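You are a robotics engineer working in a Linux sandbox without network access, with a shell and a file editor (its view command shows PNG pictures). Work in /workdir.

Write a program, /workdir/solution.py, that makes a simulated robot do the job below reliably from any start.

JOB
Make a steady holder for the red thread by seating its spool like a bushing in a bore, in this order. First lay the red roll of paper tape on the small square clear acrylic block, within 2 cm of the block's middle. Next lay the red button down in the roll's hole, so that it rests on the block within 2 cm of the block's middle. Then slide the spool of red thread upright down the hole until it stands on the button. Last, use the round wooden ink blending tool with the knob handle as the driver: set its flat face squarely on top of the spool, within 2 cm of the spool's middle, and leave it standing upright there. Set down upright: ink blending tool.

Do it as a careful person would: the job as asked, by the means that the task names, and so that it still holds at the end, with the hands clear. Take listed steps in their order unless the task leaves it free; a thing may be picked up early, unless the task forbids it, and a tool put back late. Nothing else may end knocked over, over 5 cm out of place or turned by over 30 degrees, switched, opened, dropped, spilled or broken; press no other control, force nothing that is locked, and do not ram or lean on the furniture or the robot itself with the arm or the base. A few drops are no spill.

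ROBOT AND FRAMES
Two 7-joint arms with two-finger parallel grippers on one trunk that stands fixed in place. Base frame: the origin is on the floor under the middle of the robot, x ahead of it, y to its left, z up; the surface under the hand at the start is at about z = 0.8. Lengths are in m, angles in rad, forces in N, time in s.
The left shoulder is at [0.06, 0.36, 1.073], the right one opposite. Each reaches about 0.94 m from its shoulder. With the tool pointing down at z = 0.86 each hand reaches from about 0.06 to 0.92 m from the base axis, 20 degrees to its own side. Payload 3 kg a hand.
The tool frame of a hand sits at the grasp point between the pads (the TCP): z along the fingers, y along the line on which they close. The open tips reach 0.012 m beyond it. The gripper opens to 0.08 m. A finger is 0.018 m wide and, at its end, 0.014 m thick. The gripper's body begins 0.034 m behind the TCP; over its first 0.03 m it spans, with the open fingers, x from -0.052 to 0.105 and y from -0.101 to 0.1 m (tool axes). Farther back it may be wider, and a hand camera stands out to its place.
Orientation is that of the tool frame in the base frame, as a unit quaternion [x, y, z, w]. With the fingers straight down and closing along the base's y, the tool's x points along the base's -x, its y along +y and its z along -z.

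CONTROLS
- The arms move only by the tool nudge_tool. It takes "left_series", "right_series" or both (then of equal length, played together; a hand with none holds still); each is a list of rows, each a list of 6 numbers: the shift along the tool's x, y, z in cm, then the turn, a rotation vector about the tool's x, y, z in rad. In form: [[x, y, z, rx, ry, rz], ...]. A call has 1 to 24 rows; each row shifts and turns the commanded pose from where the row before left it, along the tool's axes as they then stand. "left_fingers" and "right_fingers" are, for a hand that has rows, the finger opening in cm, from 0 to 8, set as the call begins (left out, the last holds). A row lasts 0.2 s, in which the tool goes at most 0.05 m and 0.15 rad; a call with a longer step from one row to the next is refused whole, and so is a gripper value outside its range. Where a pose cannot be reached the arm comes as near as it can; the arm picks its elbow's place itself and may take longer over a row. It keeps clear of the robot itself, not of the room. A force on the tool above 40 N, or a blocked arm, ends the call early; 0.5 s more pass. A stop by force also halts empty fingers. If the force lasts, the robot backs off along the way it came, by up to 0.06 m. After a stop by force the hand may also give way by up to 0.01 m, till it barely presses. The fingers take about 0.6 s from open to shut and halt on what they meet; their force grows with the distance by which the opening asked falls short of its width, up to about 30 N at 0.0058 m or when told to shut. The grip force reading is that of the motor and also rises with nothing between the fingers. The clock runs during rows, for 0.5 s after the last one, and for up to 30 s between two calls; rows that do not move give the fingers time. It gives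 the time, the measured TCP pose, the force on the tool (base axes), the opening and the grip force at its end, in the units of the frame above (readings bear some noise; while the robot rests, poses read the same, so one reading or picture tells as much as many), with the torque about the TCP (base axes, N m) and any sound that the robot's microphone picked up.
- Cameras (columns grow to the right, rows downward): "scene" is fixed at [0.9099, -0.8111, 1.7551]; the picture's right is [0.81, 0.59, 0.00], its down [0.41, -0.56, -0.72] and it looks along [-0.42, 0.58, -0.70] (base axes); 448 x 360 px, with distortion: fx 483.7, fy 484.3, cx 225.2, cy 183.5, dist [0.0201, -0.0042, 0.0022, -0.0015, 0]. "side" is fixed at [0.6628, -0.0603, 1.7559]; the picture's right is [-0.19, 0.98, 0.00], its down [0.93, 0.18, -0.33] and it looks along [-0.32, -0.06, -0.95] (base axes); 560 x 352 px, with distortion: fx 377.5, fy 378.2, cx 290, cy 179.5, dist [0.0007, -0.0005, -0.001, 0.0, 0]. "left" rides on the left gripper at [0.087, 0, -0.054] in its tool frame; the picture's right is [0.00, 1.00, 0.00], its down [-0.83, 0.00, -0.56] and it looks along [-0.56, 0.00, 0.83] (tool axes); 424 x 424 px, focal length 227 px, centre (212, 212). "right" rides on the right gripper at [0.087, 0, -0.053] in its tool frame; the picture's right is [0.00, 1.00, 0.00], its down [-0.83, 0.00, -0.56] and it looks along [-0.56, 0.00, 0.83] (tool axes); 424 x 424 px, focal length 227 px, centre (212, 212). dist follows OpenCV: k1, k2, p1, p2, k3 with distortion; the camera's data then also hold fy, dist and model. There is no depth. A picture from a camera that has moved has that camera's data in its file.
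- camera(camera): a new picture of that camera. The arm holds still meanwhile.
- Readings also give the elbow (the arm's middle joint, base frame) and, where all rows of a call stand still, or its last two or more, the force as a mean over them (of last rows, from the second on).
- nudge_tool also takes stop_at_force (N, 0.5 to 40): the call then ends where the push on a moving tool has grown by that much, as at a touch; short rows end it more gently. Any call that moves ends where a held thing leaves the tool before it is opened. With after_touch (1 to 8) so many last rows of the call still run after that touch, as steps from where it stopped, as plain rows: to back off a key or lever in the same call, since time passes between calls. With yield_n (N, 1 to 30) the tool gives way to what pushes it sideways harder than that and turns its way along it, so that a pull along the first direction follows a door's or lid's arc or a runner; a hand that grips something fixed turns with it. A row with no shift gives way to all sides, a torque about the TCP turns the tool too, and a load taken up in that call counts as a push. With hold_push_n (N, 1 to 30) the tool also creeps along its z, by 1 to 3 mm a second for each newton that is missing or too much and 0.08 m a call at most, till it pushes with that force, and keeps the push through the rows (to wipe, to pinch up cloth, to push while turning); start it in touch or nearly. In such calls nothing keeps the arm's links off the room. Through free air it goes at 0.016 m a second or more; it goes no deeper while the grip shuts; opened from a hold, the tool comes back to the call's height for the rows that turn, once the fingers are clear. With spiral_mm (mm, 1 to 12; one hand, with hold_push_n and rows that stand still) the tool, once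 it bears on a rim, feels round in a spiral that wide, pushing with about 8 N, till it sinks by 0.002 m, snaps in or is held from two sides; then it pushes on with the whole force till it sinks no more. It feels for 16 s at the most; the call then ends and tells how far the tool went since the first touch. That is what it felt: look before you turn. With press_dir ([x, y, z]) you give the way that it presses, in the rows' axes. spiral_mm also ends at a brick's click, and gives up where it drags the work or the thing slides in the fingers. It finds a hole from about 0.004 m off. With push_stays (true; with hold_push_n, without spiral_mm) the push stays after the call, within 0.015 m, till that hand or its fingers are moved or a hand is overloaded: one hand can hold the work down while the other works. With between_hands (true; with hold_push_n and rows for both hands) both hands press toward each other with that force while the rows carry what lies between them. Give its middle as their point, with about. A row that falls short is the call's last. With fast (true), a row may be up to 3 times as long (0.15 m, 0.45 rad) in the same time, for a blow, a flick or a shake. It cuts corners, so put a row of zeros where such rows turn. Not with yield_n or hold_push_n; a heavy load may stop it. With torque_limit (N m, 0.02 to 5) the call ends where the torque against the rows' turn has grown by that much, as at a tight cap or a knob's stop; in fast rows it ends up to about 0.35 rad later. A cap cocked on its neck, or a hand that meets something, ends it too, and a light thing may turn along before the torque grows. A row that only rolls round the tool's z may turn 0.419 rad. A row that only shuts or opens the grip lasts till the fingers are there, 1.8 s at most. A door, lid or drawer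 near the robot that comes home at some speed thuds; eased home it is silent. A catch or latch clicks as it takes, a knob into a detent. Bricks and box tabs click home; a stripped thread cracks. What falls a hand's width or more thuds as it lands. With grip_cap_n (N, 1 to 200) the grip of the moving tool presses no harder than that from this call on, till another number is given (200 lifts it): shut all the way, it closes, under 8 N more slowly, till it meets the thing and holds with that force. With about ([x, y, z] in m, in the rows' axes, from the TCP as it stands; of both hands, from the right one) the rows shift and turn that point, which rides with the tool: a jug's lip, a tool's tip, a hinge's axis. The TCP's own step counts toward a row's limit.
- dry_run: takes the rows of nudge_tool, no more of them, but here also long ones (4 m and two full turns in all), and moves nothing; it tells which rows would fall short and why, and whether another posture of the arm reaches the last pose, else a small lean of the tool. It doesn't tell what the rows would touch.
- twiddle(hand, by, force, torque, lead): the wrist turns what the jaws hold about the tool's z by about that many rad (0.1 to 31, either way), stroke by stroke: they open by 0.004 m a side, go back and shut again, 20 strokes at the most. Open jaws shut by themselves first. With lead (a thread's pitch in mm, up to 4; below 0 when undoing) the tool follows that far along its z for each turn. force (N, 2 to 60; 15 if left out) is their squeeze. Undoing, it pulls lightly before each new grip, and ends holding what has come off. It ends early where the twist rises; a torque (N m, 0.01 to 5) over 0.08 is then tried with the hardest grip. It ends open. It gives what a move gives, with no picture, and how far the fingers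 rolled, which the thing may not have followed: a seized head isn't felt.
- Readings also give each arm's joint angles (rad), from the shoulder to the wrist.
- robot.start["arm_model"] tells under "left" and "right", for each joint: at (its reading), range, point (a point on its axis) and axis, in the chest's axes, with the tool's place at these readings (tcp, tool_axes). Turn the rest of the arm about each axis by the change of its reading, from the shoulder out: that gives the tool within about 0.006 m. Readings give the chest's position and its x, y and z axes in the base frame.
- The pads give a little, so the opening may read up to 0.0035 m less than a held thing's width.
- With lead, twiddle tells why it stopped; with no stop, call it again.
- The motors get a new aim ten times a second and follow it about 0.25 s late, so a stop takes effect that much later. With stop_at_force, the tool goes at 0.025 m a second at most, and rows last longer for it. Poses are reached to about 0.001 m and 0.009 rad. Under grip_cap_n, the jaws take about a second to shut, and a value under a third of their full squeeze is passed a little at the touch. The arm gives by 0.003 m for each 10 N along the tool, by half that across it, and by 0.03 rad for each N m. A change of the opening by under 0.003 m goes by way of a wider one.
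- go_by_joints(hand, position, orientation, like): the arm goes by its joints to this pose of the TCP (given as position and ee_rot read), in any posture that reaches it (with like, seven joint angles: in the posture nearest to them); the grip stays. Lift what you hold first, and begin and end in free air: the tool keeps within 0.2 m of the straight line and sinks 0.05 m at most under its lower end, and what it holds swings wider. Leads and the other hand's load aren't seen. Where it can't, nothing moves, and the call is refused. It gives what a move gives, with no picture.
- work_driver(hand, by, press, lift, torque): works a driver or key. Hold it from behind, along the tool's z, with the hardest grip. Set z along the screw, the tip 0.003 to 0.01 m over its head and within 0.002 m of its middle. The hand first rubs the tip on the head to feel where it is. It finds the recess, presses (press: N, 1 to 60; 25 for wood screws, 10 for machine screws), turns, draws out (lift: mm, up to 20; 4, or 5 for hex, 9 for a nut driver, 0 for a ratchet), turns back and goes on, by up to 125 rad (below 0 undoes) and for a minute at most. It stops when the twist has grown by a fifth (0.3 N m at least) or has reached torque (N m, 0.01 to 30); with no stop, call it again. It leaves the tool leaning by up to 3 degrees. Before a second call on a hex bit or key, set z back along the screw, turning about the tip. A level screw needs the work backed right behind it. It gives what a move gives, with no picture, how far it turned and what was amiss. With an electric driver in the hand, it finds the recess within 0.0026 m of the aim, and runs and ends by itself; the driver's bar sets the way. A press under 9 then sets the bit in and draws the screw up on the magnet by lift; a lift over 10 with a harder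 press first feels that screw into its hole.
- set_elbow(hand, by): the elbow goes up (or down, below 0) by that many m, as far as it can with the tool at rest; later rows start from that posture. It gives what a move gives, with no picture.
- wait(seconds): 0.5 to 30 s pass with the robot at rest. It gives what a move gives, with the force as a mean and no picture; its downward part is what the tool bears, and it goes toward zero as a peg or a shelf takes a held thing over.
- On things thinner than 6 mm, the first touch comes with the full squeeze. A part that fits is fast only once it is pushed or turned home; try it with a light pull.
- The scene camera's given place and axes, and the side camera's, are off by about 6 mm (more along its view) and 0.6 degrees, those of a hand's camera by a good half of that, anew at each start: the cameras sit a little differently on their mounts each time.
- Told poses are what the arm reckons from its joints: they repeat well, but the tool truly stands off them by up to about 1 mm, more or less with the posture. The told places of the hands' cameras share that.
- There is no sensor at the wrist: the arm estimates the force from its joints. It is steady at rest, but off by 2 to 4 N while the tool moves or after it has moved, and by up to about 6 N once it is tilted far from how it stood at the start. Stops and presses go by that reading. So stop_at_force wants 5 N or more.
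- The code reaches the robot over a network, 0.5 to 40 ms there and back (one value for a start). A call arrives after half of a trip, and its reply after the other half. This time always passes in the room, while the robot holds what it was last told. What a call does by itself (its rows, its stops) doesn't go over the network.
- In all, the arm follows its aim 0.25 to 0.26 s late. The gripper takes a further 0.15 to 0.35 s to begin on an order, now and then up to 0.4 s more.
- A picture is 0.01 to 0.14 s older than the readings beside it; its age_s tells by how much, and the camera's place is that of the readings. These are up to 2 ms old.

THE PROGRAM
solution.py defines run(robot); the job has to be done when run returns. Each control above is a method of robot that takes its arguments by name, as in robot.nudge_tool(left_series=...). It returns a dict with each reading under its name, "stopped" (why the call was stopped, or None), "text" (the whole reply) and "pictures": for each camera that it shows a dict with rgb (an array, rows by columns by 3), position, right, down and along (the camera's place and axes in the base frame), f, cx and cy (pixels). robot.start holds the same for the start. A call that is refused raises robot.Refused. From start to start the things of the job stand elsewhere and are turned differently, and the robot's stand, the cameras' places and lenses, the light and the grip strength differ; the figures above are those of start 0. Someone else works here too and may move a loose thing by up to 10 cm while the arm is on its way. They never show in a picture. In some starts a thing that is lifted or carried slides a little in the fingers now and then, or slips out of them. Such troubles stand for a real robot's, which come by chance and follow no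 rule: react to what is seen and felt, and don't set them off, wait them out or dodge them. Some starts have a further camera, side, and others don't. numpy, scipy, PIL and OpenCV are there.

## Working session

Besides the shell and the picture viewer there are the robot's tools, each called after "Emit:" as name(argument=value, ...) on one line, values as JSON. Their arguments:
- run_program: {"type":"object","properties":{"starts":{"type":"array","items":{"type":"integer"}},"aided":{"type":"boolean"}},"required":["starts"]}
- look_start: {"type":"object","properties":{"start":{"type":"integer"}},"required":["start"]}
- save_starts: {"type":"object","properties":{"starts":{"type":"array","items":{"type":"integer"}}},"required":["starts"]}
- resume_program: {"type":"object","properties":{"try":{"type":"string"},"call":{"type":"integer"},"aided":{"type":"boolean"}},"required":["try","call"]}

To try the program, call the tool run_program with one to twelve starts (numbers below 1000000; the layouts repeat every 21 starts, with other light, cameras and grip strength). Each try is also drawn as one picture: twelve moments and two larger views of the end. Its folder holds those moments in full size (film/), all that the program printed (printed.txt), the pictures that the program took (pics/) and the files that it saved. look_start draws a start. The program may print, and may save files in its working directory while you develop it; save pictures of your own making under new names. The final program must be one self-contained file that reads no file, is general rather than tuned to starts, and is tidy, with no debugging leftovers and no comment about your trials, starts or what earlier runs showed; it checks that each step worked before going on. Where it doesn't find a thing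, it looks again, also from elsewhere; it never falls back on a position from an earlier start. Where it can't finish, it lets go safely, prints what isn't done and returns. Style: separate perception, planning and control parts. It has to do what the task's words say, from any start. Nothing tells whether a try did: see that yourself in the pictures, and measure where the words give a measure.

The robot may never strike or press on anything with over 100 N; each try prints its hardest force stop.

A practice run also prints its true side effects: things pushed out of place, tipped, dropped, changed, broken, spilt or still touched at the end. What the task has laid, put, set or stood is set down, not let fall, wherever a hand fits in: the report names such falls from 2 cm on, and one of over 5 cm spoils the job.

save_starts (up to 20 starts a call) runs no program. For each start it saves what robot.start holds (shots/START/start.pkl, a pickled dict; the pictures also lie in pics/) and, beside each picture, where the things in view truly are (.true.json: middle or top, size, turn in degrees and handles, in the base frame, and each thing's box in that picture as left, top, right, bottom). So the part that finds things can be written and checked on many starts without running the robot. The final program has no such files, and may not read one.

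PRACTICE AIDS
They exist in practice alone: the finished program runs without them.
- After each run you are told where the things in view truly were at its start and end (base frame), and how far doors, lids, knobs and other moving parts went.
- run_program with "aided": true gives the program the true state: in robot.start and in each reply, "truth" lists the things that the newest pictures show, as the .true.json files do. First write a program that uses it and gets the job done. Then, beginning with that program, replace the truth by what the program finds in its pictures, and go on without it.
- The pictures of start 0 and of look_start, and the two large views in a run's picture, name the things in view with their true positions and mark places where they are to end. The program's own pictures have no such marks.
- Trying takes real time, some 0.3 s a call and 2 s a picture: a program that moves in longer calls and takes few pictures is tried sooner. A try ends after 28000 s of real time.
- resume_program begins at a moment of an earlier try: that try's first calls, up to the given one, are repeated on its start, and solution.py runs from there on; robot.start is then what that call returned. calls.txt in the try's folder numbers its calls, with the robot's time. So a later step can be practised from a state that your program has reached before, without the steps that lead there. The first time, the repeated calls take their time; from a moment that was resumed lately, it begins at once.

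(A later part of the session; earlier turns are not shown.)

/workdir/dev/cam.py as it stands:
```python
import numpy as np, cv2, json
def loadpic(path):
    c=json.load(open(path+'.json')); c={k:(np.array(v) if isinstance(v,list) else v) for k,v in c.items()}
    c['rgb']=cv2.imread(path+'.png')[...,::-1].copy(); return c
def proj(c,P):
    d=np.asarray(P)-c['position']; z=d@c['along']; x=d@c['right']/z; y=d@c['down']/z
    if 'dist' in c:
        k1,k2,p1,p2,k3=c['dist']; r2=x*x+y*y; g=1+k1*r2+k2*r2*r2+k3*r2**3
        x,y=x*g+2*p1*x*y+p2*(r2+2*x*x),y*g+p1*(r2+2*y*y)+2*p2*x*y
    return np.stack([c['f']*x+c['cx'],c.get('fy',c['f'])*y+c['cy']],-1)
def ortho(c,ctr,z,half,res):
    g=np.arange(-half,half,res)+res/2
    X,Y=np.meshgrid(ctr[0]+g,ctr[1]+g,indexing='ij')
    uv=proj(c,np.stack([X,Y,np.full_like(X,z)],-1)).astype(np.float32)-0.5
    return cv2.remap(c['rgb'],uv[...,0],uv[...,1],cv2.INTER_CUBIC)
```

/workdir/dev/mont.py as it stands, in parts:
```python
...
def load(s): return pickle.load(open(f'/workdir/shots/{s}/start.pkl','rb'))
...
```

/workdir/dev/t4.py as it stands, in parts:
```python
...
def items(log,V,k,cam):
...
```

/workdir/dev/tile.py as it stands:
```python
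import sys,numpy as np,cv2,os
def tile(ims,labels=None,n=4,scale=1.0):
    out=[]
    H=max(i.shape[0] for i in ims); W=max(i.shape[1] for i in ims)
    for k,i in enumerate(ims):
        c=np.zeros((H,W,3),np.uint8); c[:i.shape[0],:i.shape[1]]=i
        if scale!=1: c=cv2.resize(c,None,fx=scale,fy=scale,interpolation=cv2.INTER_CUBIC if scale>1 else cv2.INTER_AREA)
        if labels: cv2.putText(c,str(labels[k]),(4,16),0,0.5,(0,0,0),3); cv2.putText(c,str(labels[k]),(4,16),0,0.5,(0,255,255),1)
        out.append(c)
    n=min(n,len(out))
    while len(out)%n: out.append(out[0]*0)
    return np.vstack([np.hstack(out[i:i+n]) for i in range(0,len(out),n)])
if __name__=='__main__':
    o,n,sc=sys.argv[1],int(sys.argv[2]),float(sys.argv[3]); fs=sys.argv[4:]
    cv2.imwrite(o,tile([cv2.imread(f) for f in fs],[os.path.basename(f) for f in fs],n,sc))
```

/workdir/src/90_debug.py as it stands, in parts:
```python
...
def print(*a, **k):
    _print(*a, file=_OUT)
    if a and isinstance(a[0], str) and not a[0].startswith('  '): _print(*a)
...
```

```bash
cd /workdir && cat src/30_planning.py src/40_control.py
```

```text
# =====================================================================================
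# Planning
# =====================================================================================

FINGERS_DOWN = Rotation.from_quat([0, 1, 0, 0])
WRIST_BEHIND_TCP = 0.207
WRIST_OFFSET = 0.088
WRIST_REACH = (0.235, 0.708)  # nearest and farthest from the shoulder, with a margin
TURN_RANGE = (-1.8, 3.35)     # that the last joint allows, counted from the arm's own direction
FINGERTIP = 12.6 * MM         # beyond the TCP
FINGER_WIDTH = 18 * MM
FINGER_ROOM = 16 * MM         # opening beyond a thing's width when taking it or letting it go
LEANS = (0.0, 0.25, 0.42, 0.6)
LOOK_DISTANCE = 85 * MM       # from the TCP to the top of what is looked at
CAMERA_PLACE = np.array([87, 0, -54]) * MM  # in the tool frame
UNDER_CAMERA = 82 * MM        # along the tool's x


@dataclass(frozen=True)
class Pose:
    """A pose of the TCP. The camera looks along the compass angle heading; lean raises its side."""
    position: np.ndarray
    heading: float
    lean: float = 0.0

    @property
    def axes(self):
        return (Rotation.from_euler("z", self.heading) * FINGERS_DOWN * Rotation.from_euler("y", self.lean)).as_matrix()

    def moved(self, shift):
        return replace(self, position=self.position + shift)

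    def at_least(self, z):
        return replace(self, position=at_height(self.position, max(z, self.position[2])))


@dataclass(frozen=True)
class Reach:
    """Where an arm can go. spin is the way, +1 or -1, in which its last joint turns farther."""
    shoulder: np.ndarray
    spin: float

    def bearing(self, point):
        return float(np.arctan2(point[1] - self.shoulder[1], point[0] - self.shoulder[0]))

    def heading(self, point, turn):
        return self.bearing(point) + self.spin * turn

    def headings(self, point):
        return self.heading(point, np.radians(np.arange(-90, 181, 15)))

    def margin(self, pose):
        """How far a pose lies within reach; below zero it does not."""
        if not TURN_RANGE[0] <= self.spin * (pose.heading - self.bearing(pose.position)) <= TURN_RANGE[1]:
            return -1.0
        along = pose.axes[:, 2]
        flange = pose.position - WRIST_BEHIND_TCP * along - self.shoulder
        outward = flange - (flange @ along) * along
        distance = np.linalg.norm(flange - WRIST_OFFSET * outward / np.linalg.norm(outward))
        return float(min(distance - WRIST_REACH[0], WRIST_REACH[1] - distance))

    def path(self, start, goal, step):
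        """Poses from start to goal that swing round the shoulder, so that they stay within reach."""
        first, last = (np.array([gap(pose.position, self.shoulder), self.bearing(pose.position), pose.position[2],
                                 pose.heading, pose.lean]) for pose in (start, goal))
        change = last - first
        length = np.linalg.norm([change[0], change[1] * max(first[0], last[0]), change[2]])
        count = int(max(1, np.ceil(length / step), np.ceil(np.hypot(*change[3:]) / 0.135)))
        return [Pose(at_height(self.shoulder + radius * level(angle), z), heading, lean)
                for radius, angle, z, heading, lean in np.linspace(first, last, count + 1)[1:]]


def vantage(point, heading, lean=0.0, ahead=0.0, distance=LOOK_DISTANCE):
    """The pose from which a point lies at (ahead, 0, distance) in the tool frame."""
    pose = Pose(point, heading, lean)
    return pose.moved(-pose.axes @ np.array([ahead, 0.0, distance]))


def nearest_vantage(reach, point, heading, ahead, distance, lowest):
    """The reachable upright vantage that is turned least from heading, or None."""
    poses = [vantage(point, option, 0.0, ahead, distance).at_least(lowest)
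             for option in [heading, *reach.headings(point)]]
    return min((pose for pose in poses if reach.margin(pose) > 0),
               key=lambda pose: abs(pose.heading - heading), default=None)


def survey_vantages(reach, point, heading, lowest, distance=LOOK_DISTANCE):
    """Reachable poses that show a point from well apart; the first is turned least from heading."""
    wishes = [(0.0, 0.0), (1.5, 0.0), (-1.5, 0.0), (0.0, UNDER_CAMERA), (0.0, -50 * MM), (0.8, -90 * MM), (-0.8, -90 * MM)]
    poses, rays = [], []
    for turn, ahead in wishes:
        pose = nearest_vantage(reach, point, heading + reach.spin * turn, ahead, distance + max(0.0, -ahead), lowest)
        if pose is not None:
            ray = point - pose.position - pose.axes @ CAMERA_PLACE
            ray /= np.linalg.norm(ray)
            if all(ray @ other < np.cos(0.4) for other in rays):
                poses.append(pose)
                rays.append(ray)
    return poses


def aiming_vantage(reach, point, place, hang):
    """A pose near place from which a point shows past a load that hangs that far under the TCP."""
    poses = [vantage(point, place.heading, place.lean, ahead, hang + 60 * MM) for ahead in (60 * MM, 30 * MM, 0.0)]
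    return next((pose for pose in poses if reach.margin(pose) > 0), poses[-1])


def calibration_tour(reach, body, lowest):
    """Reachable poses that show a thing from many sides and in many parts of the picture."""
    tour = [vantage(body.top, reach.heading(body.foot, turn), 0.0, ahead, LOOK_DISTANCE + higher).at_least(lowest)
            for turn, ahead, higher in ((3.0, -0.05, 0), (2.2, 0.07, 0), (1.5, 0, 0.05), (0.6, 0.07, 0),
                                        (-0.4, -0.06, 0), (-1.5, 0, 0))]
    return [pose for pose in tour if reach.margin(pose) > 0]


def tip_depth(lean):
    """How far the fingertips' lowest edge is under the TCP."""
    return FINGERTIP * np.cos(lean) + FINGER_WIDTH / 2 * abs(np.sin(lean))


def grip_pose(body, heading, lean):
    """The pose in which a standing thing is gripped; the fingertips end as low at any lean."""
    return Pose(body.point(body.shape.grip_height + tip_depth(lean) - FINGERTIP), heading, lean)


def finger_points(opening):
    return np.array([(x, side * (opening / 2 + out), z) for side in (-1, 1) for x in (-9 * MM, 0, 9 * MM)
                     for z, widest in ((FINGERTIP, 14 * MM), (0, 17 * MM), (-17 * MM, 28 * MM))
                     for out in np.linspace(0, widest, 4)])


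PALM_POINTS = np.array([(x, y, -34 * MM) for x in np.linspace(-0.052, 0.105, 17) for y in np.linspace(-0.1, 0.1, 21)])


def clearance(pose, opening, obstacles):
    """The least distance from the hand, come down to a pose, to the given bodies."""
    points = pose.position + np.vstack([finger_points(opening), PALM_POINTS]) @ pose.axes.T
    least = 1.0
    for body in obstacles:
        spread = np.hypot(*body.axis[:2])
        for radius, height, _ in body.shape.outline:
            centre = body.point(MM * height)
            beside = np.hypot(*(points - centre)[:, :2].T) - MM * radius
            above = points[:, 2] - centre[2] - MM * radius * spread
            least = min(least, np.maximum(beside, above).min())
    return float(least)


def clutter_under(pose, opening, clutter):
    """The area in cm2 of unknown things at or just beside the places of the fingertips."""
    local = (clutter - pose.position) @ Pose(pose.position, pose.heading).axes
    under = (np.abs(local[:, 0]) < 13 * MM) & (np.abs(local[:, 1]) < opening / 2 + 19 * MM)
    return 0.04 * under.sum()


def best_grip(reach, body, lean, obstacles, clutter=None, near=None):
    """(cost, pose) of the best heading in which to hold a standing thing, or (inf, None)."""
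    opening = body.shape.grip_width + FINGER_ROOM
    best = (np.inf, None)
    for heading in reach.headings(body.foot):
        pose = grip_pose(body, heading, lean)
        margin = min(reach.margin(pose), reach.margin(pose.moved(0.08 * UP)))
        room = clearance(pose, opening, obstacles) if margin > 0 else -1
        if room > 1 * MM:
            cost = (0.2 * abs(heading - (reach.bearing(body.foot) if near is None else near))
                    + max(0, 15 * MM - room) / (3 * MM) + max(0, 30 * MM - margin) / (30 * MM))
            if clutter is not None and body.shape.grip_height < 30 * MM:
                cost += clutter_under(pose, opening, clutter)
            best = min(best, (cost, pose), key=lambda option: option[0])
    return best


@dataclass(frozen=True)
class Transfer:
    """Which arm takes a thing in which pose, and in which pose it sets it down."""
    side: str
    pick: Pose
    place: Pose


def plan_transfer(reaches, body, foot, obstacles, favourite=None):
    """The easiest way to bring a standing thing's foot to a new place, or None."""
    plans = []
    for side, reach in reaches.items():
        for lean in LEANS:
            pick_lean = 0.0 if body.shape is BUTTON and lean < 0.5 else lean  # a button falls flat by itself
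            pick_cost, pick = best_grip(reach, body, pick_lean, obstacles)
            place_cost, place = best_grip(reach, Body(body.shape, foot), lean, obstacles,
                                          near=reach.heading(foot, np.pi / 2))
            if pick and place:
                plans.append((pick_cost + place_cost + 6 * lean + 0.3 * (side != favourite), Transfer(side, pick, place)))
    return min(plans, key=lambda plan: plan[0], default=(0, None))[1]


def survey_stations(side, round_):
    """Poses from which one hand's camera sees its half of the table; each round differs."""
    sign = 1 if side == "left" else -1
    rounds = ([(x, 0.2, 1.08, 0.0) for x in (0.36, 0.52, 0.68)],
              [(0.40, 0.16, 1.03, -0.6), (0.42, 0.38, 1.03, 0.0), (0.62, 0.36, 1.03, 0.0), (0.66, 0.16, 1.03, -0.6)],
              [(0.36, 0.24, 1.14, 0.5), (0.55, 0.17, 1.14, -0.9), (0.72, 0.22, 1.14, 0.0)])
    return [Pose(np.array([x, sign * y, z]), sign * heading, 0.15) for x, y, z, heading in rounds[round_]]


def parking_pose(side):
    sign = 1 if side == "left" else -1
    return Pose(np.array([0.33, sign * 0.62, 1.12]), sign * 0.6)


# =====================================================================================
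# Control
# =====================================================================================

FAST_STEP = 45 * MM   # per row of 0.2 s
CARRY_STEP = 22 * MM
TOUCH_STEP = 2 * MM
TOUCH_FORCE = 6.0
WIDE_OPEN = 80 * MM
MOST_ROWS = 24


class Arm:
    """One arm with its gripper and camera. It keeps track of the pose that it was last told."""

    def __init__(self, robot, side):
        self.robot, self.side = robot, side
        self.readings = start = robot.start
        model = start["arm_model"][side]
        shoulder = np.array(start["chest position"]) + np.array(model["point"][1]) @ np.array(start["chest axes"])
        self.reach = Reach(shoulder, float(np.sign(np.dot(model["axis"][6], model["tool_axes"][2]))))
        self.aim = Pose(self.tcp, 0.0)
        self.aim_axes = self.axes
        self.adopt_pose()
        self.camera = Camera(start["pictures"][side], self.tcp, self.axes)
        self.load = None  # the held body, in the tool frame

    @property
    def tcp(self):
        return np.array(self.readings[self.side + "_position"])

    @property
    def axes(self):
        return Rotation.from_quat(self.readings[self.side + "_ee_rot"]).as_matrix()

    @property
    def opening(self):
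        return self.readings[self.side + "_width"]

    @property
    def carried(self):
        """The held body in the base frame, as a list of one or none."""
        if self.load is None:
            return []
        return [replace(self.load, foot=self.tcp + self.axes @ self.load.foot, axis=self.axes @ self.load.axis)]

    def take(self, body):
        self.load = replace(body, foot=(body.foot - self.tcp) @ self.axes, axis=body.axis @ self.axes)

    def adopt_pose(self):
        """Take the measured pose as the aim, as the robot does when it is stopped."""
        closing, along = self.axes[:, 1], self.axes[:, 2]
        turn = np.arctan2(-closing[0], closing[1]) - self.aim.heading
        heading = self.aim.heading + (turn + np.pi) % (2 * np.pi) - np.pi
        self.aim = Pose(self.tcp, heading, float(np.arctan2(-along @ level(heading), -along[2])))
        self.aim_axes = self.axes

    def play(self, poses, opening=None, **options):
        """Go through the poses, one a row; gives the reason if the robot stopped early."""
        for first in range(0, len(poses), MOST_ROWS):
            rows, position, axes = [], self.aim.position, self.aim_axes
            for pose in poses[first:first + MOST_ROWS]:
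                turn = Rotation.from_matrix(axes.T @ pose.axes).as_rotvec()
                rows.append([*map(float, 100 * (pose.position - position) @ axes), *map(float, turn)])
                position, axes = pose.position, pose.axes
            orders = {self.side + "_series": rows}
            if opening is not None:
                orders[self.side + "_fingers"] = float(np.clip(100 * opening, 0, 8))
            try:
                self.readings = self.robot.nudge_tool(**orders, **options)
            except self.robot.Refused as refusal:
                raise Trouble(f"the robot refused a move ({refusal})") from refusal
            self.aim, self.aim_axes = pose, axes
            if self.readings["stopped"]:
                return self.readings["stopped"]
        return None

    def move(self, goal, opening=None):
        """Go to a pose through free air."""
        for _ in range(3):
            step = FAST_STEP if self.load is None else CARRY_STEP
            stopped = self.play(self.reach.path(self.aim, goal, step), opening)
            turn = Rotation.from_matrix(goal.axes.T @ self.axes).magnitude()
            if not stopped and np.linalg.norm(self.tcp - goal.position) < 4 * MM and turn < 0.025:
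                return self.check_load()
            self.adopt_pose()
            self.check_load()
            if stopped:
                raise Trouble(f"the {self.side} arm was stopped ({stopped})")
        raise Trouble(f"the {self.side} arm cannot reach {goal.position.round(3)}")

    def travel(self, goal, height, opening=None):
        """Go to a pose by way of a safe height of the TCP."""
        if self.aim.position[2] < height - 2 * MM:
            self.move(self.aim.at_least(height))
        self.move(goal.at_least(height), opening)
        if goal.position[2] < height:
            self.move(goal)

    def settle(self, position, local=np.zeros(3), within=0.2 * MM):
        """Take out the last level error of a point that is fixed in the tool frame."""
        for _ in range(4):
            error = at_height(position - self.tcp - self.axes @ local, 0.0)
            if np.linalg.norm(error) < within:
                break
            self.play([self.aim.moved(error)])

    def lower(self, depth, force=TOUCH_FORCE, step=TOUCH_STEP):
        """Go straight down by depth at most; True if the hand was stopped by a touch."""
        start = self.aim
        stopped = self.play(self.reach.path(start, start.moved(-depth * UP), step), stop_at_force=force)
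        if stopped:
            self.aim = replace(start, position=at_height(start.position, self.tcp[2]))
        self.check_load()
        return bool(stopped)

    def set_opening(self, opening):
        self.play([self.aim], opening)

    def check_load(self):
        if self.load is not None and self.opening < self.load.shape.grip_width - 12 * MM:
            name, self.load = self.load.shape.name, None
            raise Trouble(f"the {name} slipped out of the fingers")

    def look(self):
        picture = self.robot.camera(camera=self.side)["pictures"][self.side]
        return View(np.asarray(picture["rgb"]), self.camera, self.tcp, self.axes, self.opening, self.carried)
```

```bash
cd /workdir && cat src/50_bench.py src/60_job.py src/90_debug.py; cat dev/build.sh
```

```text
# =====================================================================================
# Looking and handling
# =====================================================================================

SHAPES = (ROLL, BUTTON, SPOOL, TOOL)
SURVEY_ROUNDS = 3
HEADROOM = 20 * MM  # between the hand or its load and the tallest thing


class Bench:
    """The two arms and what is known of the things on the table."""

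    def __init__(self, robot):
        self.arms = {side: Arm(robot, side) for side in ("left", "right")}
        self.reaches = {side: arm.reach for side, arm in self.arms.items()}
        self.busy = None       # the side of the arm that is over the table while the other is parked
        self.things = {}       # shape: body, as last seen
        self.leads = {shape: [] for shape in SHAPES}  # further places where a thing may be
        self.block_leads = []

    def others(self, shape):
        return [body for body in self.things.values() if body.shape is not shape]

    def safe_height(self, arm):
        """The height of the TCP at which the hand and its load pass over everything."""
        tallest = max([TABLE_Z + TOOL.height] + [body.top[2] for body in self.things.values()])
        hang = max([tip_depth(0.6)] + [arm.tcp[2] - body.foot[2] for body in arm.carried])
        return tallest + hang + (HEADROOM if arm.load else HEADROOM / 2)

    def go(self, arm, pose, opening=None):
        arm.travel(pose, self.safe_height(arm), opening)

    def use(self, side):
        """An arm, with the other one out of its way."""
        if self.busy != side:
            for other in self.arms.values():
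                if other.side != side:
                    self.go(other, parking_pose(other.side))
            self.busy = side
        return self.arms[side]

    def look_from(self, arm, pose):
        self.go(arm, pose, None if arm.load else WIDE_OPEN)
        return arm.look()

    # ----- finding -----

    def survey(self, round_, shapes, block=False):
        """Look over the whole table with both hands and note where the things seem to be."""
        views = []
        arms = sorted(self.arms.values(), key=lambda arm: arm.side != self.busy)
        for stations in zip(*(survey_stations(arm.side, round_) for arm in arms)):
            for arm, station in zip(arms, stations):
                self.go(arm, station, 0.0)
            views += [arm.look() for arm in arms]
        self.busy = None
        for shape in shapes:
            self.leads[shape] = [lead for lead in rank(views, shape) if not self.explained(lead)][:3]
            self.next_lead(shape)
        if block:
            self.block_leads = rank_blocks(views)[:4]

    def explained(self, lead):
        """Whether another thing, seen more surely, already stands where a lead points."""
        return any(gap(lead.foot, other.foot) < 25 * MM and other.score > lead.score for other in self.others(lead.shape))

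    def next_lead(self, shape):
        self.things.pop(shape, None)
        if self.leads[shape]:
            self.things[shape] = self.leads[shape].pop(0)

    def whereabouts(self, shape):
        """The likeliest place of a thing; the table is surveyed anew while none is known."""
        for round_ in range(SURVEY_ROUNDS):
            if shape not in self.things:
                self.survey(round_, [shape])
        if shape not in self.things:
            raise Trouble(f"the {shape.name} is nowhere to be seen")
        return self.things[shape]

    def arm_to_see(self, point):
        """The arm that best shows a point from several sides."""
        def merit(side):
            reach = self.reaches[side]
            return min(3, len(survey_vantages(reach, point, reach.bearing(point), 0.0))), side == self.busy
        return self.use(max(self.arms, key=merit))

    def find_block(self):
        """The middle of the block's top face, confirmed from close by."""
        for round_ in range(SURVEY_ROUNDS):
            if not self.block_leads:
                self.survey(round_, [], block=True)
            while self.block_leads:
                lead = self.block_leads.pop(0).middle
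                arm = self.arm_to_see(lead)
                sightings = []
                for pose in survey_vantages(arm.reach, lead, arm.reach.bearing(lead), self.safe_height(arm), 0.14)[:3]:
                    sightings += search_blocks(self.look_from(arm, pose), lead, 0.12)[:1]
                best = max(sightings, key=lambda block: block.score, default=None)
                agreeing = [block.middle for block in sightings if gap(block.middle, best.middle) < 15 * MM]
                if len(agreeing) > 1 and best.score > 0.75:
                    return np.mean(agreeing, axis=0) + UP * (BLOCK_HEIGHT / 2 + 2 * MM)
        raise Trouble("the small acrylic block is nowhere to be seen")

    def calibrate(self, side):
        """Find how an arm's camera sits on its mount by viewing one thing from all round."""
        for _ in range(5):
            arm = self.use(side)
            tours = [(body, calibration_tour(arm.reach, body, self.safe_height(arm)))
                     for body in self.things.values() if body.shape is not TOOL]
            body, tour = max(tours, key=lambda option: len(option[1]) - (option[0].shape is BUTTON), default=(None, []))
            if len(tour) < 4:
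                break
            views = []
            for pose in tour:
                views.append(self.look_from(arm, pose))
                seen = recognise(views[-1], body, self.others(body.shape))
                if seen is None or gap(seen.foot, body.foot) > 20 * MM:
                    self.note(body.shape, seen)
                    break
            else:
                if all(arm.camera.calibrate([(view, fit(view, body, 14, self.others(body.shape))) for view in views])
                       for _ in range(2)):
                    arm.camera.calibrated = True
                    return
        raise Trouble(f"the {side} camera could not be calibrated")

    def note(self, shape, body):
        """Remember where a thing was seen, or move on to the next lead if it was not."""
        if body is None:
            self.next_lead(shape)
        else:
            self.things[shape] = body

    def measure(self, arm, guess, heading=None):
        """A thing's exact place from two sides, and the views; None if it is not near the guess."""
        others = self.others(guess.shape)
        heading = arm.aim.heading if heading is None else heading
        views = []
        for pose in survey_vantages(arm.reach, guess.top, heading, self.safe_height(arm))[:3]:
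            views.append(self.look_from(arm, pose))
            for earlier in views[:-1]:
                body = triangulate([earlier, views[-1]], guess, others)
                if body is not None:
                    return body, [earlier, views[-1]]
        return None, views

    # ----- handling -----

    def fetch(self, shape, foot):
        """Pick a thing up to bring its foot to a place; gives the arm and the pose for that place."""
        for _ in range(8):
            guess = self.whereabouts(shape)
            plan = plan_transfer(self.reaches, guess, foot, self.others(shape), self.busy)
            if plan is None:
                self.next_lead(shape)
                continue
            if not self.arms[plan.side].camera.calibrated:
                self.calibrate(plan.side)
                continue
            arm = self.use(plan.side)
            body, views = self.measure(arm, guess, plan.pick.heading)
            if body is None:
                moved = recognise(views[-1], guess, self.others(shape)) if views else None
                self.note(shape, moved)
                continue
            self.note(shape, body)
            pose = best_grip(arm.reach, body, plan.pick.lean, self.others(shape),
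                             clutter_round(views[0], body), near=plan.pick.heading)[1]
            if pose is not None and self.grasp(arm, body, pose):
                return arm, plan.place
        raise Trouble(f"the {shape.name} could not be picked up")

    def grasp(self, arm, body, pose):
        """Close the fingers round a measured thing and lift it a little; False if that fails."""
        shape, others = body.shape, self.others(body.shape)
        pose = pose.moved(UP * max(0.0, TABLE_Z - body.foot[2]))
        above = pose.at_least(body.top[2] + tip_depth(pose.lean) + 10 * MM)
        self.go(arm, above, shape.grip_width + FINGER_ROOM)
        arm.settle(pose.position)
        view = arm.look()
        still = fit(view, body, 4, others)
        if gap(still.foot, body.foot) > 3 * MM or still.score < 0.6 * shape.least_score:
            self.note(shape, recognise(view, body, others) or body)
            return False
        arm.lower(arm.tcp[2] - pose.position[2] - 4 * MM, step=4 * MM)
        if arm.tcp[2] < pose.position[2] + 7 * MM:
            arm.settle(pose.position)
            arm.lower(arm.tcp[2] - pose.position[2], step=1 * MM)
        if abs(arm.tcp[2] - pose.position[2]) < 1.5 * MM:
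            arm.set_opening(0.0)
            if abs(arm.opening - shape.grip_width) < 3.5 * MM:
                closing = arm.axes[:, 1]
                arm.take(body.moved(closing * ((arm.tcp - body.foot) @ closing)))
                self.things.pop(shape)
                return True
        self.let_go(arm, shape)
        return False

    def let_go(self, arm, shape):
        """Open the fingers and draw the hand straight up."""
        arm.load = None
        arm.set_opening(shape.grip_width + FINGER_ROOM)
        arm.move(arm.aim.at_least(self.safe_height(arm)))

    def bring(self, arm, place, foot):
        """Move the load's foot exactly to a point, with the hand turned as in place."""
        pose = replace(place, position=foot - place.axes @ arm.load.foot)
        if gap(pose.position, arm.tcp) > 10 * MM:
            arm.move(pose.at_least(min(arm.tcp[2], pose.position[2] + 30 * MM)))
        arm.move(pose)
        arm.settle(foot, arm.load.foot)

    def set_down(self, arm, place, foot):
        """Lower the load over a point till it touches; gives the body as it then stands."""
        self.bring(arm, place, foot + 12 * MM * UP)
        touched = arm.lower(8 * MM)
        arm.settle(foot, arm.load.foot)
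        if not (touched or arm.lower(25 * MM, step=1.5 * MM)):
            raise Trouble(f"nothing was under the {arm.load.shape.name}")
        return Body(arm.load.shape, arm.carried[0].foot, score=1.0)

    def release(self, arm, body):
        self.things[body.shape] = body
        self.let_go(arm, body.shape)


# =====================================================================================
# The job
# =====================================================================================

ATTEMPTS = 4
PUSH_FORCE = 20.0


class Job:
    def __init__(self, robot):
        self.bench = Bench(robot)
        self.block = None
        self.shortfalls = []

    def aim_at(self, arm, place, shape):
        """See the thing that the load is to go on once more, past the load."""
        bench = self.bench
        target = bench.things[shape]
        hang = arm.tcp[2] - arm.carried[0].foot[2]
        view = bench.look_from(arm, aiming_vantage(arm.reach, target.top, place, hang))
        seen = fit(view, target, 10, bench.others(shape))
        if seen.score < shape.least_score:
            raise Trouble(f"the {shape.name} is no longer in its place")
        bench.note(shape, seen)
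        return seen

    def lay_roll(self):
        bench = self.bench
        self.block = bench.find_block()
        arm, place = bench.fetch(ROLL, self.block)
        view = bench.look_from(arm, aiming_vantage(arm.reach, self.block, place, 60 * MM))
        for block in search_blocks(view, self.block, 0.12)[:1]:
            if block.score > 0.7 and gap(block.middle, self.block) > 15 * MM:
                self.block = at_height(block.middle, self.block[2])
        bench.release(arm, bench.set_down(arm, place, self.block))
        roll = bench.measure(arm, bench.things[ROLL])[0]
        bench.note(ROLL, roll)
        if roll is None or gap(roll.foot, self.block) > 10 * MM or abs(roll.foot[2] - self.block[2]) > 5 * MM:
            raise Trouble("the roll does not lie on the middle of the block")

    def lay_button(self):
        bench = self.bench
        arm, place = bench.fetch(BUTTON, bench.things[ROLL].top)
        roll = self.aim_at(arm, place, ROLL)
        under_tips = tip_depth(place.lean) + 1.5 * MM
        bench.bring(arm, place, roll.top + UP * (under_tips + (place.axes @ arm.load.foot)[2]))
        bench.let_go(arm, BUTTON)
        view = bench.look_from(arm, nearest_vantage(arm.reach, roll.top, place.heading, UNDER_CAMERA,
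                                                    LOOK_DISTANCE, bench.safe_height(arm)))
        if not button_in_hole(view, fit(view, roll)):
            raise Trouble("the button does not lie flat in the roll's hole")

    def seat_spool(self):
        bench = self.bench
        arm, place = bench.fetch(SPOOL, bench.things[ROLL].top)
        roll = self.aim_at(arm, place, ROLL)
        spool = bench.set_down(arm, place, roll.top)
        start = arm.aim
        arm.lower(13 * MM, force=PUSH_FORCE, step=1 * MM)
        arm.move(start)
        bench.release(arm, spool)
        spool, views = bench.measure(arm, spool)
        bench.note(SPOOL, spool)
        roll = spool and triangulate(views, roll, [spool])
        if roll is None:
            raise Trouble("the spool does not stand upright in the roll")
        bench.note(ROLL, roll)
        if gap(spool.foot, roll.foot) > 3 * MM:
            raise Trouble("the spool is not in the middle of the roll's hole")

    def stand_tool(self):
        bench = self.bench
        arm, place = bench.fetch(TOOL, bench.things[SPOOL].top)
        spool = self.aim_at(arm, place, SPOOL)
        bench.release(arm, bench.set_down(arm, place, spool.top))
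        tool = bench.measure(arm, bench.things[TOOL])[0]
        bench.note(TOOL, tool)
        if tool is None or np.linalg.norm(tool.foot - spool.top) > 8 * MM:
            raise Trouble("the tool does not stand on the middle of the spool")

    def run(self):
        self.bench.survey(0, (ROLL, SPOOL, TOOL, BUTTON), block=True)
        for step in (self.lay_roll, self.lay_button, self.seat_spool, self.stand_tool):
            step()


def run(robot):
    try:
        Job(robot).run()
    except Trouble as trouble:
        print("Not done:", trouble)


# ---- debug shim ----
import pickle, traceback, functools, time as _time
_LOG = []
_OUT = open('debug.txt', 'w', buffering=1); _print = print
def print(*a, **k):
    _print(*a, file=_OUT)
    if a and isinstance(a[0], str) and not a[0].startswith('  '): _print(*a)
_SHORT = {'red paper tape roll': 'roll', 'small acrylic block': 'block', 'thread spool': 'spool', 'ink blending tool': 'tool', 'button': 'btn'}
_STACK = []
class _Spy:
    def __init__(s, robot):
        s._r = robot; s.start = robot.start; s.Refused = robot.Refused; s.last = robot.start; s.n = 0; s.seen = {}
    def _truth(s, r):
        for t in r.get('truth') or []:
            if t['name'] in _SHORT:
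                k = _SHORT[t['name']]; c = np.array(t['centre'])
                if k == 'btn':
                    old = s.seen.setdefault('btns', [])
                    if not any(np.linalg.norm(c - o) < 0.0015 for o in old): old.append(c); print('      TRUE btn', c, t['tilt'])
                elif k not in s.seen or np.linalg.norm(s.seen[k][0] - c) > 0.0005 or s.seen[k][1] != t['tilt']:
                    s.seen[k] = (c, t['tilt']); print('      TRUE', k, c, t['tilt'])
    def nudge_tool(s, **kw):
        s.n += 1
        r = s.last = s._r.nudge_tool(**kw); side = 'left' if 'left_series' in kw else 'right'
        print(f"    {s.n} {'/'.join(_STACK[-2:])} {side[0]} rows {len(kw[side+'_series'])} t {r['time']} p {r[side+'_position']} F {r[side+'_contact_force']} w {r[side+'_width']}", (r['stopped'] or '')[:150], *[f'{k}={v}' for k, v in r.items() if 'sound' in k or 'heard' in k])
        return r
    def camera(s, camera):
        s.n += 1
        r = s._r.camera(camera=camera)
        _LOG.append((f"{s.n} {'/'.join(_STACK[-3:-1])}", camera, r['pictures'][camera], {k: v for k, v in s.last.items() if k not in ('pictures', 'truth')}, r.get('truth'), _CTX()))
        print(f'    {s.n} pic {len(_LOG)-1}'); s._truth(r)
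        return r
    def __getattr__(s, k):
        f = getattr(s._r, k)
        def g(**kw):
            s.n += 1; r = f(**kw); print('   ', s.n, k, r.get('stopped'))
            if 'left_position' in r: s.last = r
            return r
        return g
def _fmt(v):
    if isinstance(v, Body): return f'{v.shape.name}{(v.foot*1000).round(1).tolist()}' + ('' if v.axis[2] > 0.99999 else f'ax{v.axis.round(3).tolist()}') + f's{v.score:.2f}'
    if isinstance(v, Block): return f'block{(v.middle*1000).round().tolist()}s{v.score:.2f}'
    if isinstance(v, Pose): return f'pose{(v.position*1000).round(1).tolist()}h{v.heading:.2f}l{v.lean:.2f}'
    if isinstance(v, Transfer): return f'{v.side} {_fmt(v.pick)} {_fmt(v.place)}'
    if isinstance(v, Arm): return v.side
    if isinstance(v, View): return 'view'
    if isinstance(v, (list, tuple)): return '[' + ', '.join(_fmt(x) for x in v[:5]) + ']'
    if isinstance(v, np.ndarray): return str((v*1000).round(1).tolist()) if v.size < 7 else 'arr'
    return str(v)
def _wrap(f, name, show=True):
    @functools.wraps(f)
    def g(*a, **k):
        _STACK.append(name)
        try:
            r = f(*a, **k)
        except Trouble as t:
            print('  !!', name, t); raise
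        finally:
            _STACK.pop()
        if show and 'rank_blocks' not in _STACK: print('  >', name, _fmt(r), (a[0].error * 1000).round(1) if isinstance(a[0], Camera) else '')
        return r
    return g
_BENCH = []
def _CTX():
    if not _BENCH: return None
    b = _BENCH[0]
    pack = lambda x: (x.shape.name, x.foot, x.axis, x.score)
    return dict(error={s: a.camera.error.copy() for s, a in b.arms.items()}, cal={s: a.camera.calibrated for s, a in b.arms.items()},
                things=[pack(x) for x in b.things.values()], carried={s: [pack(x) for x in a.carried] for s, a in b.arms.items()})
_init = Bench.__init__
def _binit(s, r): _init(s, r); _BENCH[:] = [s]
Bench.__init__ = _binit
for _n in ('rank', 'rank_blocks', 'triangulate', 'recognise', 'button_in_hole', 'plan_transfer', 'search_blocks', 'fit_in_hand', 'search_lying'):
    if _n in globals(): globals()[_n] = _wrap(globals()[_n], _n)
for _c, _quiet in ((Job, ()), (Bench, ('others', 'safe_height', 'explained', 'note', 'next_lead', 'go', 'use', 'look_from'))):
    for _n, _f in list(vars(_c).items()):
        if callable(_f) and not _n.startswith('_') and _n not in _quiet: setattr(_c, _n, _wrap(_f, _n))
for _n in ('settle', 'lower', 'set_opening', 'look'): setattr(Arm, _n, _wrap(getattr(Arm, _n), _n, False))
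Camera.calibrate = _wrap(Camera.calibrate, 'camcal')
_run = run
def run(robot):
    t0 = _time.process_time()
    try:
        _run(_Spy(robot))
    except Exception:
        traceback.print_exc(); print(traceback.format_exc())
    print('cpu', round(_time.process_time() - t0))
    pickle.dump(_LOG, open('log.pkl', 'wb'))
#!/bin/bash
cd /workdir/src
if [ "$1" = final ]; then cat [0-8]*.py > ../solution.py; else cat [0-9]*.py $1 > ../solution.py; fi
python3 -m py_compile ../solution.py && wc -l ../solution.py
```

```bash
cd /workdir && cat runs/026_start3/debug.txt | cut -c1-220; ls runs/026_start3 runs/026_start3/film; cat runs/026_start3/printed.txt
```

```text
    1 run/survey l rows 6 t 1.7 p [0.3597, 0.2005, 1.0801] F [2.5, 2.7, -1.3] w 0.0 
    2 run/survey r rows 8 t 3.9 p [0.3599, -0.1996, 1.0793] F [0.0, 1.3, 0.5] w 0.0 
    3 pic 0
      TRUE roll [ 0.476 -0.167  0.807] 0
      TRUE block [ 0.712 -0.008  0.809] 0
      TRUE btn [ 0.416 -0.197  0.802] 0
      TRUE spool [0.588 0.353 0.821] 0
      TRUE tool [0.462 0.05  0.832] 0
      TRUE btn [ 0.555 -0.2    0.802] 0
    4 pic 1
    5 run/survey l rows 4 t 5.2 p [0.5205, 0.1997, 1.0806] F [-1.3, 2.6, -0.7] w 0.0 
    6 run/survey r rows 4 t 7.2 p [0.5192, -0.1997, 1.0807] F [-0.8, 1.6, -0.9] w 0.0 
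    7 pic 2
    8 pic 3
    9 run/survey l rows 4 t 8.6 p [0.6797, 0.1999, 1.0801] F [-0.2, 1.5, -1.1] w 0.0 
    10 run/survey r rows 4 t 9.9 p [0.6793, -0.1998, 1.0802] F [-2.6, 1.1, 0.1] w 0.0 
    11 pic 4
    12 pic 5
  > rank [tape roll[474.4, -166.4, 800.0]s0.79] 
  > rank [thread spool[583.3, 354.3, 800.0]s0.84, thread spool[291.8, 252.7, 800.0]s0.61, thread spool[414.2, -195.4, 800.0]s0.57, thread spool[810.5, 249.2, 800.0]s0.53] 
  > rank [blending tool[460.9, 45.9, 800.0]s0.77, blending tool[930.4, -48.0, 800.0]s0.58, blending tool[934.3, 45.7, 800.0]s0.56, blending tool[659.4, -528.6, 800.0]s0.54, blending tool[540.0, -423.4, 800.0]s0.51] 
  > rank [red button[412.2, -195.4, 800.0]s0.82, red button[595.4, 362.1, 800.0]s0.70] 
  > rank_blocks [block[712.0, -9.0, 805.0]s0.95, block[449.0, 44.0, 805.0]s0.67, block[462.0, 54.0, 805.0]s0.66, block[460.0, 33.0, 805.0]s0.64, block[466.0, -154.0, 805.0]s0.63] 
  > survey None 
    13 find_block/arm_to_see r rows 16 t 44.4 p [0.3297, -0.6197, 1.1198] F [0.0, 0.0, 1.1] w 0.0 
  > arm_to_see left 
    14 lay_roll/find_block l rows 6 t 46.1 p [0.7121, -0.0086, 0.9449] F [-0.4, 3.0, -1.0] w 0.0798 
    15 pic 6
  > search_blocks [block[711.0, -8.0, 805.0]s0.96] 
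    16 lay_roll/find_block l rows 12 t 49.3 p [0.7122, -0.0086, 0.9453] F [-0.3, 2.1, 0.3] w 0.0798 
    17 pic 7
  > search_blocks [block[716.0, -9.0, 805.0]s0.96] 
    18 lay_roll/find_block l rows 23 t 54.7 p [0.7116, -0.0098, 0.9449] F [0.2, 2.6, -0.8] w 0.0798 
    19 pic 8
  > search_blocks [block[709.0, -13.0, 805.0]s0.93] 
  > find_block [712.3, -10.1, 812.0] 
  > whereabouts tape roll[474.4, -166.4, 800.0]s0.79 
  > plan_transfer left pose[474.4, -166.4, 818.0]h-0.90l0.00 pose[712.3, -10.1, 830.0]h-2.09l0.00 
    20 fetch/calibrate l rows 24 t 60.4 p [0.5883, -0.1429, 0.916] F [0.2, 3.5, 0.1] w 0.0798 
    21 fetch/calibrate l rows 13 t 63.6 p [0.511, -0.201, 0.9006] F [-0.2, 1.3, 0.4] w 0.0798 
    22 pic 9
  > recognise tape roll[477.8, -170.9, 800.0]s0.81 
    23 fetch/calibrate l rows 6 t 65.5 p [0.404, -0.1685, 0.9006] F [1.7, 1.8, -0.3] w 0.0798 
    24 pic 10
  > recognise tape roll[480.3, -168.6, 800.0]s0.97 
    25 fetch/calibrate l rows 6 t 67.3 p [0.4745, -0.166, 0.9505] F [-1.5, 2.2, -0.4] w 0.0798 
    26 pic 11
  > recognise tape roll[480.2, -165.2, 800.0]s0.93 
    27 fetch/calibrate l rows 7 t 69.3 p [0.4796, -0.2352, 0.9006] F [-0.2, 3.6, 0.3] w 0.0798 
    28 pic 12
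  > recognise tape roll[477.4, -162.1, 800.0]s0.95 
    29 fetch/calibrate l rows 8 t 71.5 p [0.4224, -0.1369, 0.9008] F [0.1, 1.6, 0.7] w 0.0798 
    30 pic 13
  > recognise tape roll[473.2, -163.6, 800.0]s0.90 
    31 fetch/calibrate l rows 9 t 73.8 p [0.4748, -0.1659, 0.9008] F [-0.2, 1.9, 0.6] w 0.0798 
    32 pic 14
  > recognise tape roll[472.3, -168.3, 800.0]s0.92 
  > camcal True [-4.  -1.7  1.3  0.6 -4.4 -3. ]
  > camcal True [-3.9 -1.7  1.4  0.7 -4.7 -3. ]
  > calibrate None 
  > whereabouts tape roll[474.4, -166.4, 800.0]s0.79 
  > plan_transfer left pose[474.4, -166.4, 818.0]h-0.90l0.00 pose[712.3, -10.1, 830.0]h-2.09l0.00 
    33 fetch/measure l rows 12 t 77.5 p [0.4739, -0.1663, 0.9007] F [-1.6, 1.4, -0.1] w 0.0798 
    34 pic 15
    35 fetch/measure l rows 12 t 80.4 p [0.4741, -0.166, 0.9008] F [0.3, 2.1, 0.0] w 0.0798 
    36 pic 16
  > triangulate tape roll[476.1, -166.8, 799.9]s0.93 
  > measure [tape roll[476.1, -166.8, 799.9]s0.93, [view, view]] 
    37 fetch/grasp l rows 12 t 83.6 p [0.476, -0.1667, 0.8911] F [1.6, 1.3, -0.6] w 0.0558 
    38 fetch/grasp l rows 2 t 84.6 p [0.4754, -0.1662, 0.838] F [0.9, 2.5, 0.2] w 0.0558 
    39 grasp/settle l rows 1 t 85.3 p [0.4764, -0.1668, 0.8376] F [-0.5, 1.3, -1.8] w 0.0558 
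    40 grasp/settle l rows 1 t 86.1 p [0.4763, -0.1667, 0.8376] F [-0.3, 0.5, -1.5] w 0.0558 
    41 grasp/settle l rows 1 t 86.8 p [0.4764, -0.1667, 0.8377] F [-0.5, 1.0, -2.1] w 0.0558 
    42 grasp/settle l rows 1 t 87.5 p [0.476, -0.1677, 0.8378] F [0.1, 2.7, 0.2] w 0.0558 
    43 pic 17
    44 grasp/lower l rows 4 t 88.9 p [0.4763, -0.1671, 0.8224] F [-0.4, 3.2, 0.6] w 0.0558 
    45 grasp/settle l rows 1 t 89.6 p [0.4755, -0.1667, 0.8226] F [0.0, 1.7, -0.3] w 0.0558 
    46 grasp/settle l rows 1 t 90.3 p [0.4763, -0.1671, 0.8226] F [-0.4, 2.5, 0.2] w 0.0558 
    47 grasp/settle l rows 1 t 91.0 p [0.4756, -0.1667, 0.8225] F [0.5, 2.3, 0.0] w 0.0558 
    48 grasp/settle l rows 1 t 91.7 p [0.4769, -0.1663, 0.8226] F [-0.7, 1.2, -0.4] w 0.0558 
    49 grasp/lower l rows 5 t 93.2 p [0.4761, -0.1669, 0.8173] F [1.4, 2.9, 1.1] w 0.0558 
    50 grasp/set_opening l rows 1 t 94.4 p [0.4761, -0.1669, 0.8173] F [1.4, 2.8, 0.6] w 0.04 
  > grasp True 
  > fetch [left, pose[712.3, -10.1, 830.0]h-2.09l0.00] 
    51 run/lay_roll l rows 4 t 95.7 p [0.476, -0.166, 0.9027] F [0.7, 1.3, -0.7] w 0.04 
    52 run/lay_roll l rows 12 t 97.8 p [0.5962, -0.1158, 0.9197] F [1.7, 2.2, -1.6] w 0.0 stopped in row 9 (left hand): the held thing left the tool; the commanded pose is now the measured one
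  !! lay_roll the tape roll slipped out of the fingers
  !! run the tape roll slipped out of the fingers
Not done: the tape roll slipped out of the fingers
cpu 43
runs/026_start3:
calls.txt
debug.txt
film
film.png
log.pkl
pics
printed.txt
solution.py

runs/026_start3/film:
00_0s.png
01_5s.png
02_44s.png
03_55s.png
04_60s.png
05_66s.png
06_71s.png
07_78s.png
08_84s.png
09_89s.png
10_94s.png
11_98s.png
Not done: the tape roll slipped out of the fingers
cpu 43
```

```bash
cd /workdir && cat dev/showlog.py dev/lib.py dev/data.py; ls runs | tail -20
```

```text
import sys,pickle,cv2,glob
from tile import tile
run=sys.argv[1]; run=sorted(glob.glob('/workdir/runs/*'))[-1] if run=='last' else glob.glob(f'/workdir/runs/{run}*')[0]
log=pickle.load(open(run+'/log.pkl','rb')); n=int(sys.argv[2]); sc=float(sys.argv[3])
sel=[(i,l) for i,l in enumerate(log) if len(sys.argv)<5 or any(a==str(i) or (not a.isdigit() and a in l[0]) for a in sys.argv[4:])]
cv2.imwrite('/workdir/dev/a.png',tile([l[2]['rgb'][...,::-1] for i,l in sel],[f'{i} {l[0]}' for i,l in sel],n,sc))
import glob,sys,types
src=''.join(open(f).read() for f in sorted(glob.glob('/workdir/src/[0-8]*.py')))
S=types.ModuleType('S'); sys.modules['S']=S; exec(compile(src,'solution','exec'),S.__dict__)
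from data import *
from scipy.spatial.transform import Rotation as Rot
np.set_printoptions(precision=2,suppress=True,linewidth=200)
SH=dict(roll=S.ROLL,button=S.BUTTON,spool=S.SPOOL,tool=S.TOOL)
def views(log):
    cams={}; out=[]
    for e in log:
        c=e[1]
        if c not in('left','right'): out.append(None); continue
        p=np.array(e[3][c+'_position']); R=Rot.from_quat(e[3][c+'_ee_rot']).as_matrix()
        if c not in cams: cams[c]=S.Camera(e[2],p,R)
        out.append(S.View(e[2]['rgb'],cams[c],p,R,e[3][c+'_width'],[]))
    return out,cams
def overlay(v,bodies,k=3,box=None):
    im=cv2.resize(v.rgb,None,fx=k,fy=k,interpolation=cv2.INTER_CUBIC)
    lab=np.zeros(im.shape[:2],np.uint8)
    for b in bodies:
        pal={}
        for pts,col in S.visible_bands(v,b):
            cv2.fillConvexPoly(lab,cv2.convexHull(np.round(((pts+.5)*k-.5)*16).astype(np.int32)),pal.setdefault(col,len(pal)+1),shift=4)
    e=(lab!=np.roll(lab,1,0))|(lab!=np.roll(lab,1,1)); yy,xx=np.mgrid[:e.shape[0],:e.shape[1]]
    im[e&((yy+xx)%6<3)]=(0,255,0)
    f=cv2.resize(v.free,None,fx=k,fy=k,interpolation=cv2.INTER_NEAREST); im[(f!=np.roll(f,1,0))|(f!=np.roll(f,1,1))]=(0,0,255)
    if box: im=im[box[1]*k:box[3]*k,box[0]*k:box[2]*k]
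    return im
import pickle,glob,numpy as np,cv2
from tile import tile
from cam import proj, ortho
def logs(pat='023'):
    for f in sorted(glob.glob(f'/workdir/runs/{pat}_*/log.pkl'),key=lambda f:int(f.split('start')[1].split('/')[0])):
        yield int(f.split('start')[1].split('/')[0]),pickle.load(open(f,'rb'))
NAMES=dict(roll='red paper tape roll',block='small acrylic block',spool='thread spool',tool='ink blending tool',button='button')
def tr(e,kind):
    c=[np.array(t['centre']) for t in (e[4] or []) if t['name']==NAMES[kind]]
    return c
def show(ims,labels=None,n=4,scale=1.0): cv2.imwrite('/workdir/dev/a.png',tile([i[...,::-1] for i in ims],labels,n,scale))
016_start0
017_start0
018_start0
019_start0
020_start0
021_start0
022_start0
023_start1
023_start10
023_start2
023_start3
023_start4
023_start5
023_start6
023_start7
023_start8
023_start9
024_start3
025_start3
026_start3
```

```bash
cd /workdir && python3 - <<'E'
import json,glob,collections,numpy as np
d=collections.defaultdict(list)
for s in range(21):
    seen={}
    for f in glob.glob(f'shots/{s}/pics/*.true.json')+glob.glob(f'shots/{s}/*.true.json'):
        j=json.load(open(f)); j=j if isinstance(j,list) else j.get('things',j)
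        for t in j:
            c=t.get('centre') or t.get('top') or t.get('middle')
            seen[(t['name'],tuple(np.round(c,2)))]=t
    for (n,c),t in seen.items(): d[n].append((c,t.get('size')))
for n,v in d.items():
    c=np.array([x[0] for x in v]); print(n,len(v),c.min(0),c.max(0),v[0][1])
E
tail -5 runs/026_start3/calls.txt | cut -c1-300
```

```text
red paper tape roll 21 [ 0.31 -0.23  0.81] [0.6  0.1  0.81] [0.042, 0.04, 0.015]
small acrylic block 21 [ 0.61 -0.11  0.81] [0.86 0.04 0.81] [0.048, 0.048, 0.01]
button 41 [ 0.27 -0.38  0.8 ] [ 0.7  -0.01  0.8 ] [0.022, 0.021, 0.004]
thread spool 21 [ 0.35 -0.03  0.82] [0.63 0.41 0.82] [0.028, 0.028, 0.043]
ink blending tool 21 [ 0.32 -0.14  0.83] [0.54 0.32 0.83] [0.032, 0.032, 0.065]
large acrylic block 17 [0.56 0.18 0.81] [0.8  0.32 0.81] [0.084, 0.064, 0.012]
cream note card 12 [0.66 0.18 0.8 ] [0.76 0.28 0.8 ] [0.089, 0.064, 0.0]
white background card 12 [0.57 0.3  0.8 ] [0.67 0.4  0.8 ] [0.075, 0.1, 0.0]
blue ink pad lid 8 [0.76 0.18 0.81] [0.8  0.28 0.81] [0.075, 0.052, 0.011]
blue ink pad 5 [0.76 0.18 0.81] [0.8  0.28 0.81] [0.075, 0.052, 0.014]
noel stamp 5 [0.74 0.27 0.81] [0.78 0.32 0.81] [0.05, 0.03, 0.026]
teal sparkle pen 16 [ 0.53 -0.46  0.81] [ 0.78 -0.32  0.81] [0.011, 0.011, 0.139]
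fine-tip glue bottle 13 [ 0.46 -0.5   0.81] [ 0.7  -0.35  0.81] [0.024, 0.024, 0.061]
glue nozzle 12 [ 0.5  -0.5   0.81] [ 0.74 -0.35  0.81] [0.018, 0.018, 0.033]
silver sparkle pen 15 [ 0.56 -0.47  0.81] [ 0.81 -0.32  0.81] [0.011, 0.011, 0.139]
medium silver snowflake 14 [ 0.63 -0.05  0.8 ] [0.73 0.   0.8 ] [0.05, 0.05, 0.0]
gold sparkle pen 8 [ 0.6  -0.47  0.81] [ 0.85 -0.32  0.81] [0.011, 0.011, 0.139]
wax picker 7 [ 0.64 -0.45  0.8 ] [ 0.88 -0.3   0.8 ] [0.008, 0.008, 0.134]
large silver snowflake 12 [ 0.68 -0.08  0.8 ] [ 0.78 -0.03  0.8 ] [0.07, 0.061, 0.0]
teal pen cap 4 [ 0.53 -0.52  0.81] [ 0.78 -0.37  0.81] [0.011, 0.011, 0.04]
white card panel 10 [ 0.67 -0.06  0.8 ] [ 0.77 -0.    0.8 ] [0.108, 0.14, 0.001]
grid paper pad 8 [ 0.67 -0.06  0.8 ] [ 0.77 -0.01  0.8 ] [0.432, 0.318, 0.004]
small silver snowflake 11 [ 0.67 -0.07  0.8 ] [0.77 0.03 0.8 ] [0.035, 0.031, 0.0]
aqua snowflake 4 [ 0.78 -0.23  0.82] [ 0.88 -0.18  0.82] [0.05, 0.05, 0.002]
scratched cutting plate 3 [ 0.8  -0.21  0.81] [ 0.9  -0.16  0.81] [0.186, 0.136, 0.003]
joy stamp 1 [0.8  0.32 0.81] [0.8  0.32 0.81] [0.05, 0.03, 0.026]
star punch button 1 [0.78 0.46 0.84] [0.78 0.46 0.84] None
practice card 1 [ 0.81 -0.19  0.82] [ 0.81 -0.19  0.82] [0.152, 0.108, 0.0]
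yellow plastic shim 1 [ 0.81 -0.21  0.81] [ 0.81 -0.21  0.81] [0.15, 0.116, 0.001]
frosted base plate 2 [ 0.8  -0.21  0.81] [ 0.85 -0.16  0.81] [0.2, 0.15, 0.008]
silver pen cap 4 [ 0.57 -0.47  0.81] [ 0.82 -0.37  0.81] [0.011, 0.011, 0.04]
gold pen cap 3 [ 0.61 -0.48  0.81] [ 0.86 -0.38  0.81] [0.011, 0.011, 0.04]
medium snowflake die 1 [ 0.6  -0.57  0.8 ] [ 0.6  -0.57  0.8 ] [0.052, 0.052, 0.001]
art brush 1 [0.56 0.57 0.8 ] [0.56 0.57 0.8 ] [0.225, 0.009, 0.01]
48 91.7 s nudge_tool
49 93.2 s nudge_tool
50 94.4 s nudge_tool
51 95.7 s nudge_tool
52 97.8 s nudge_tool
```

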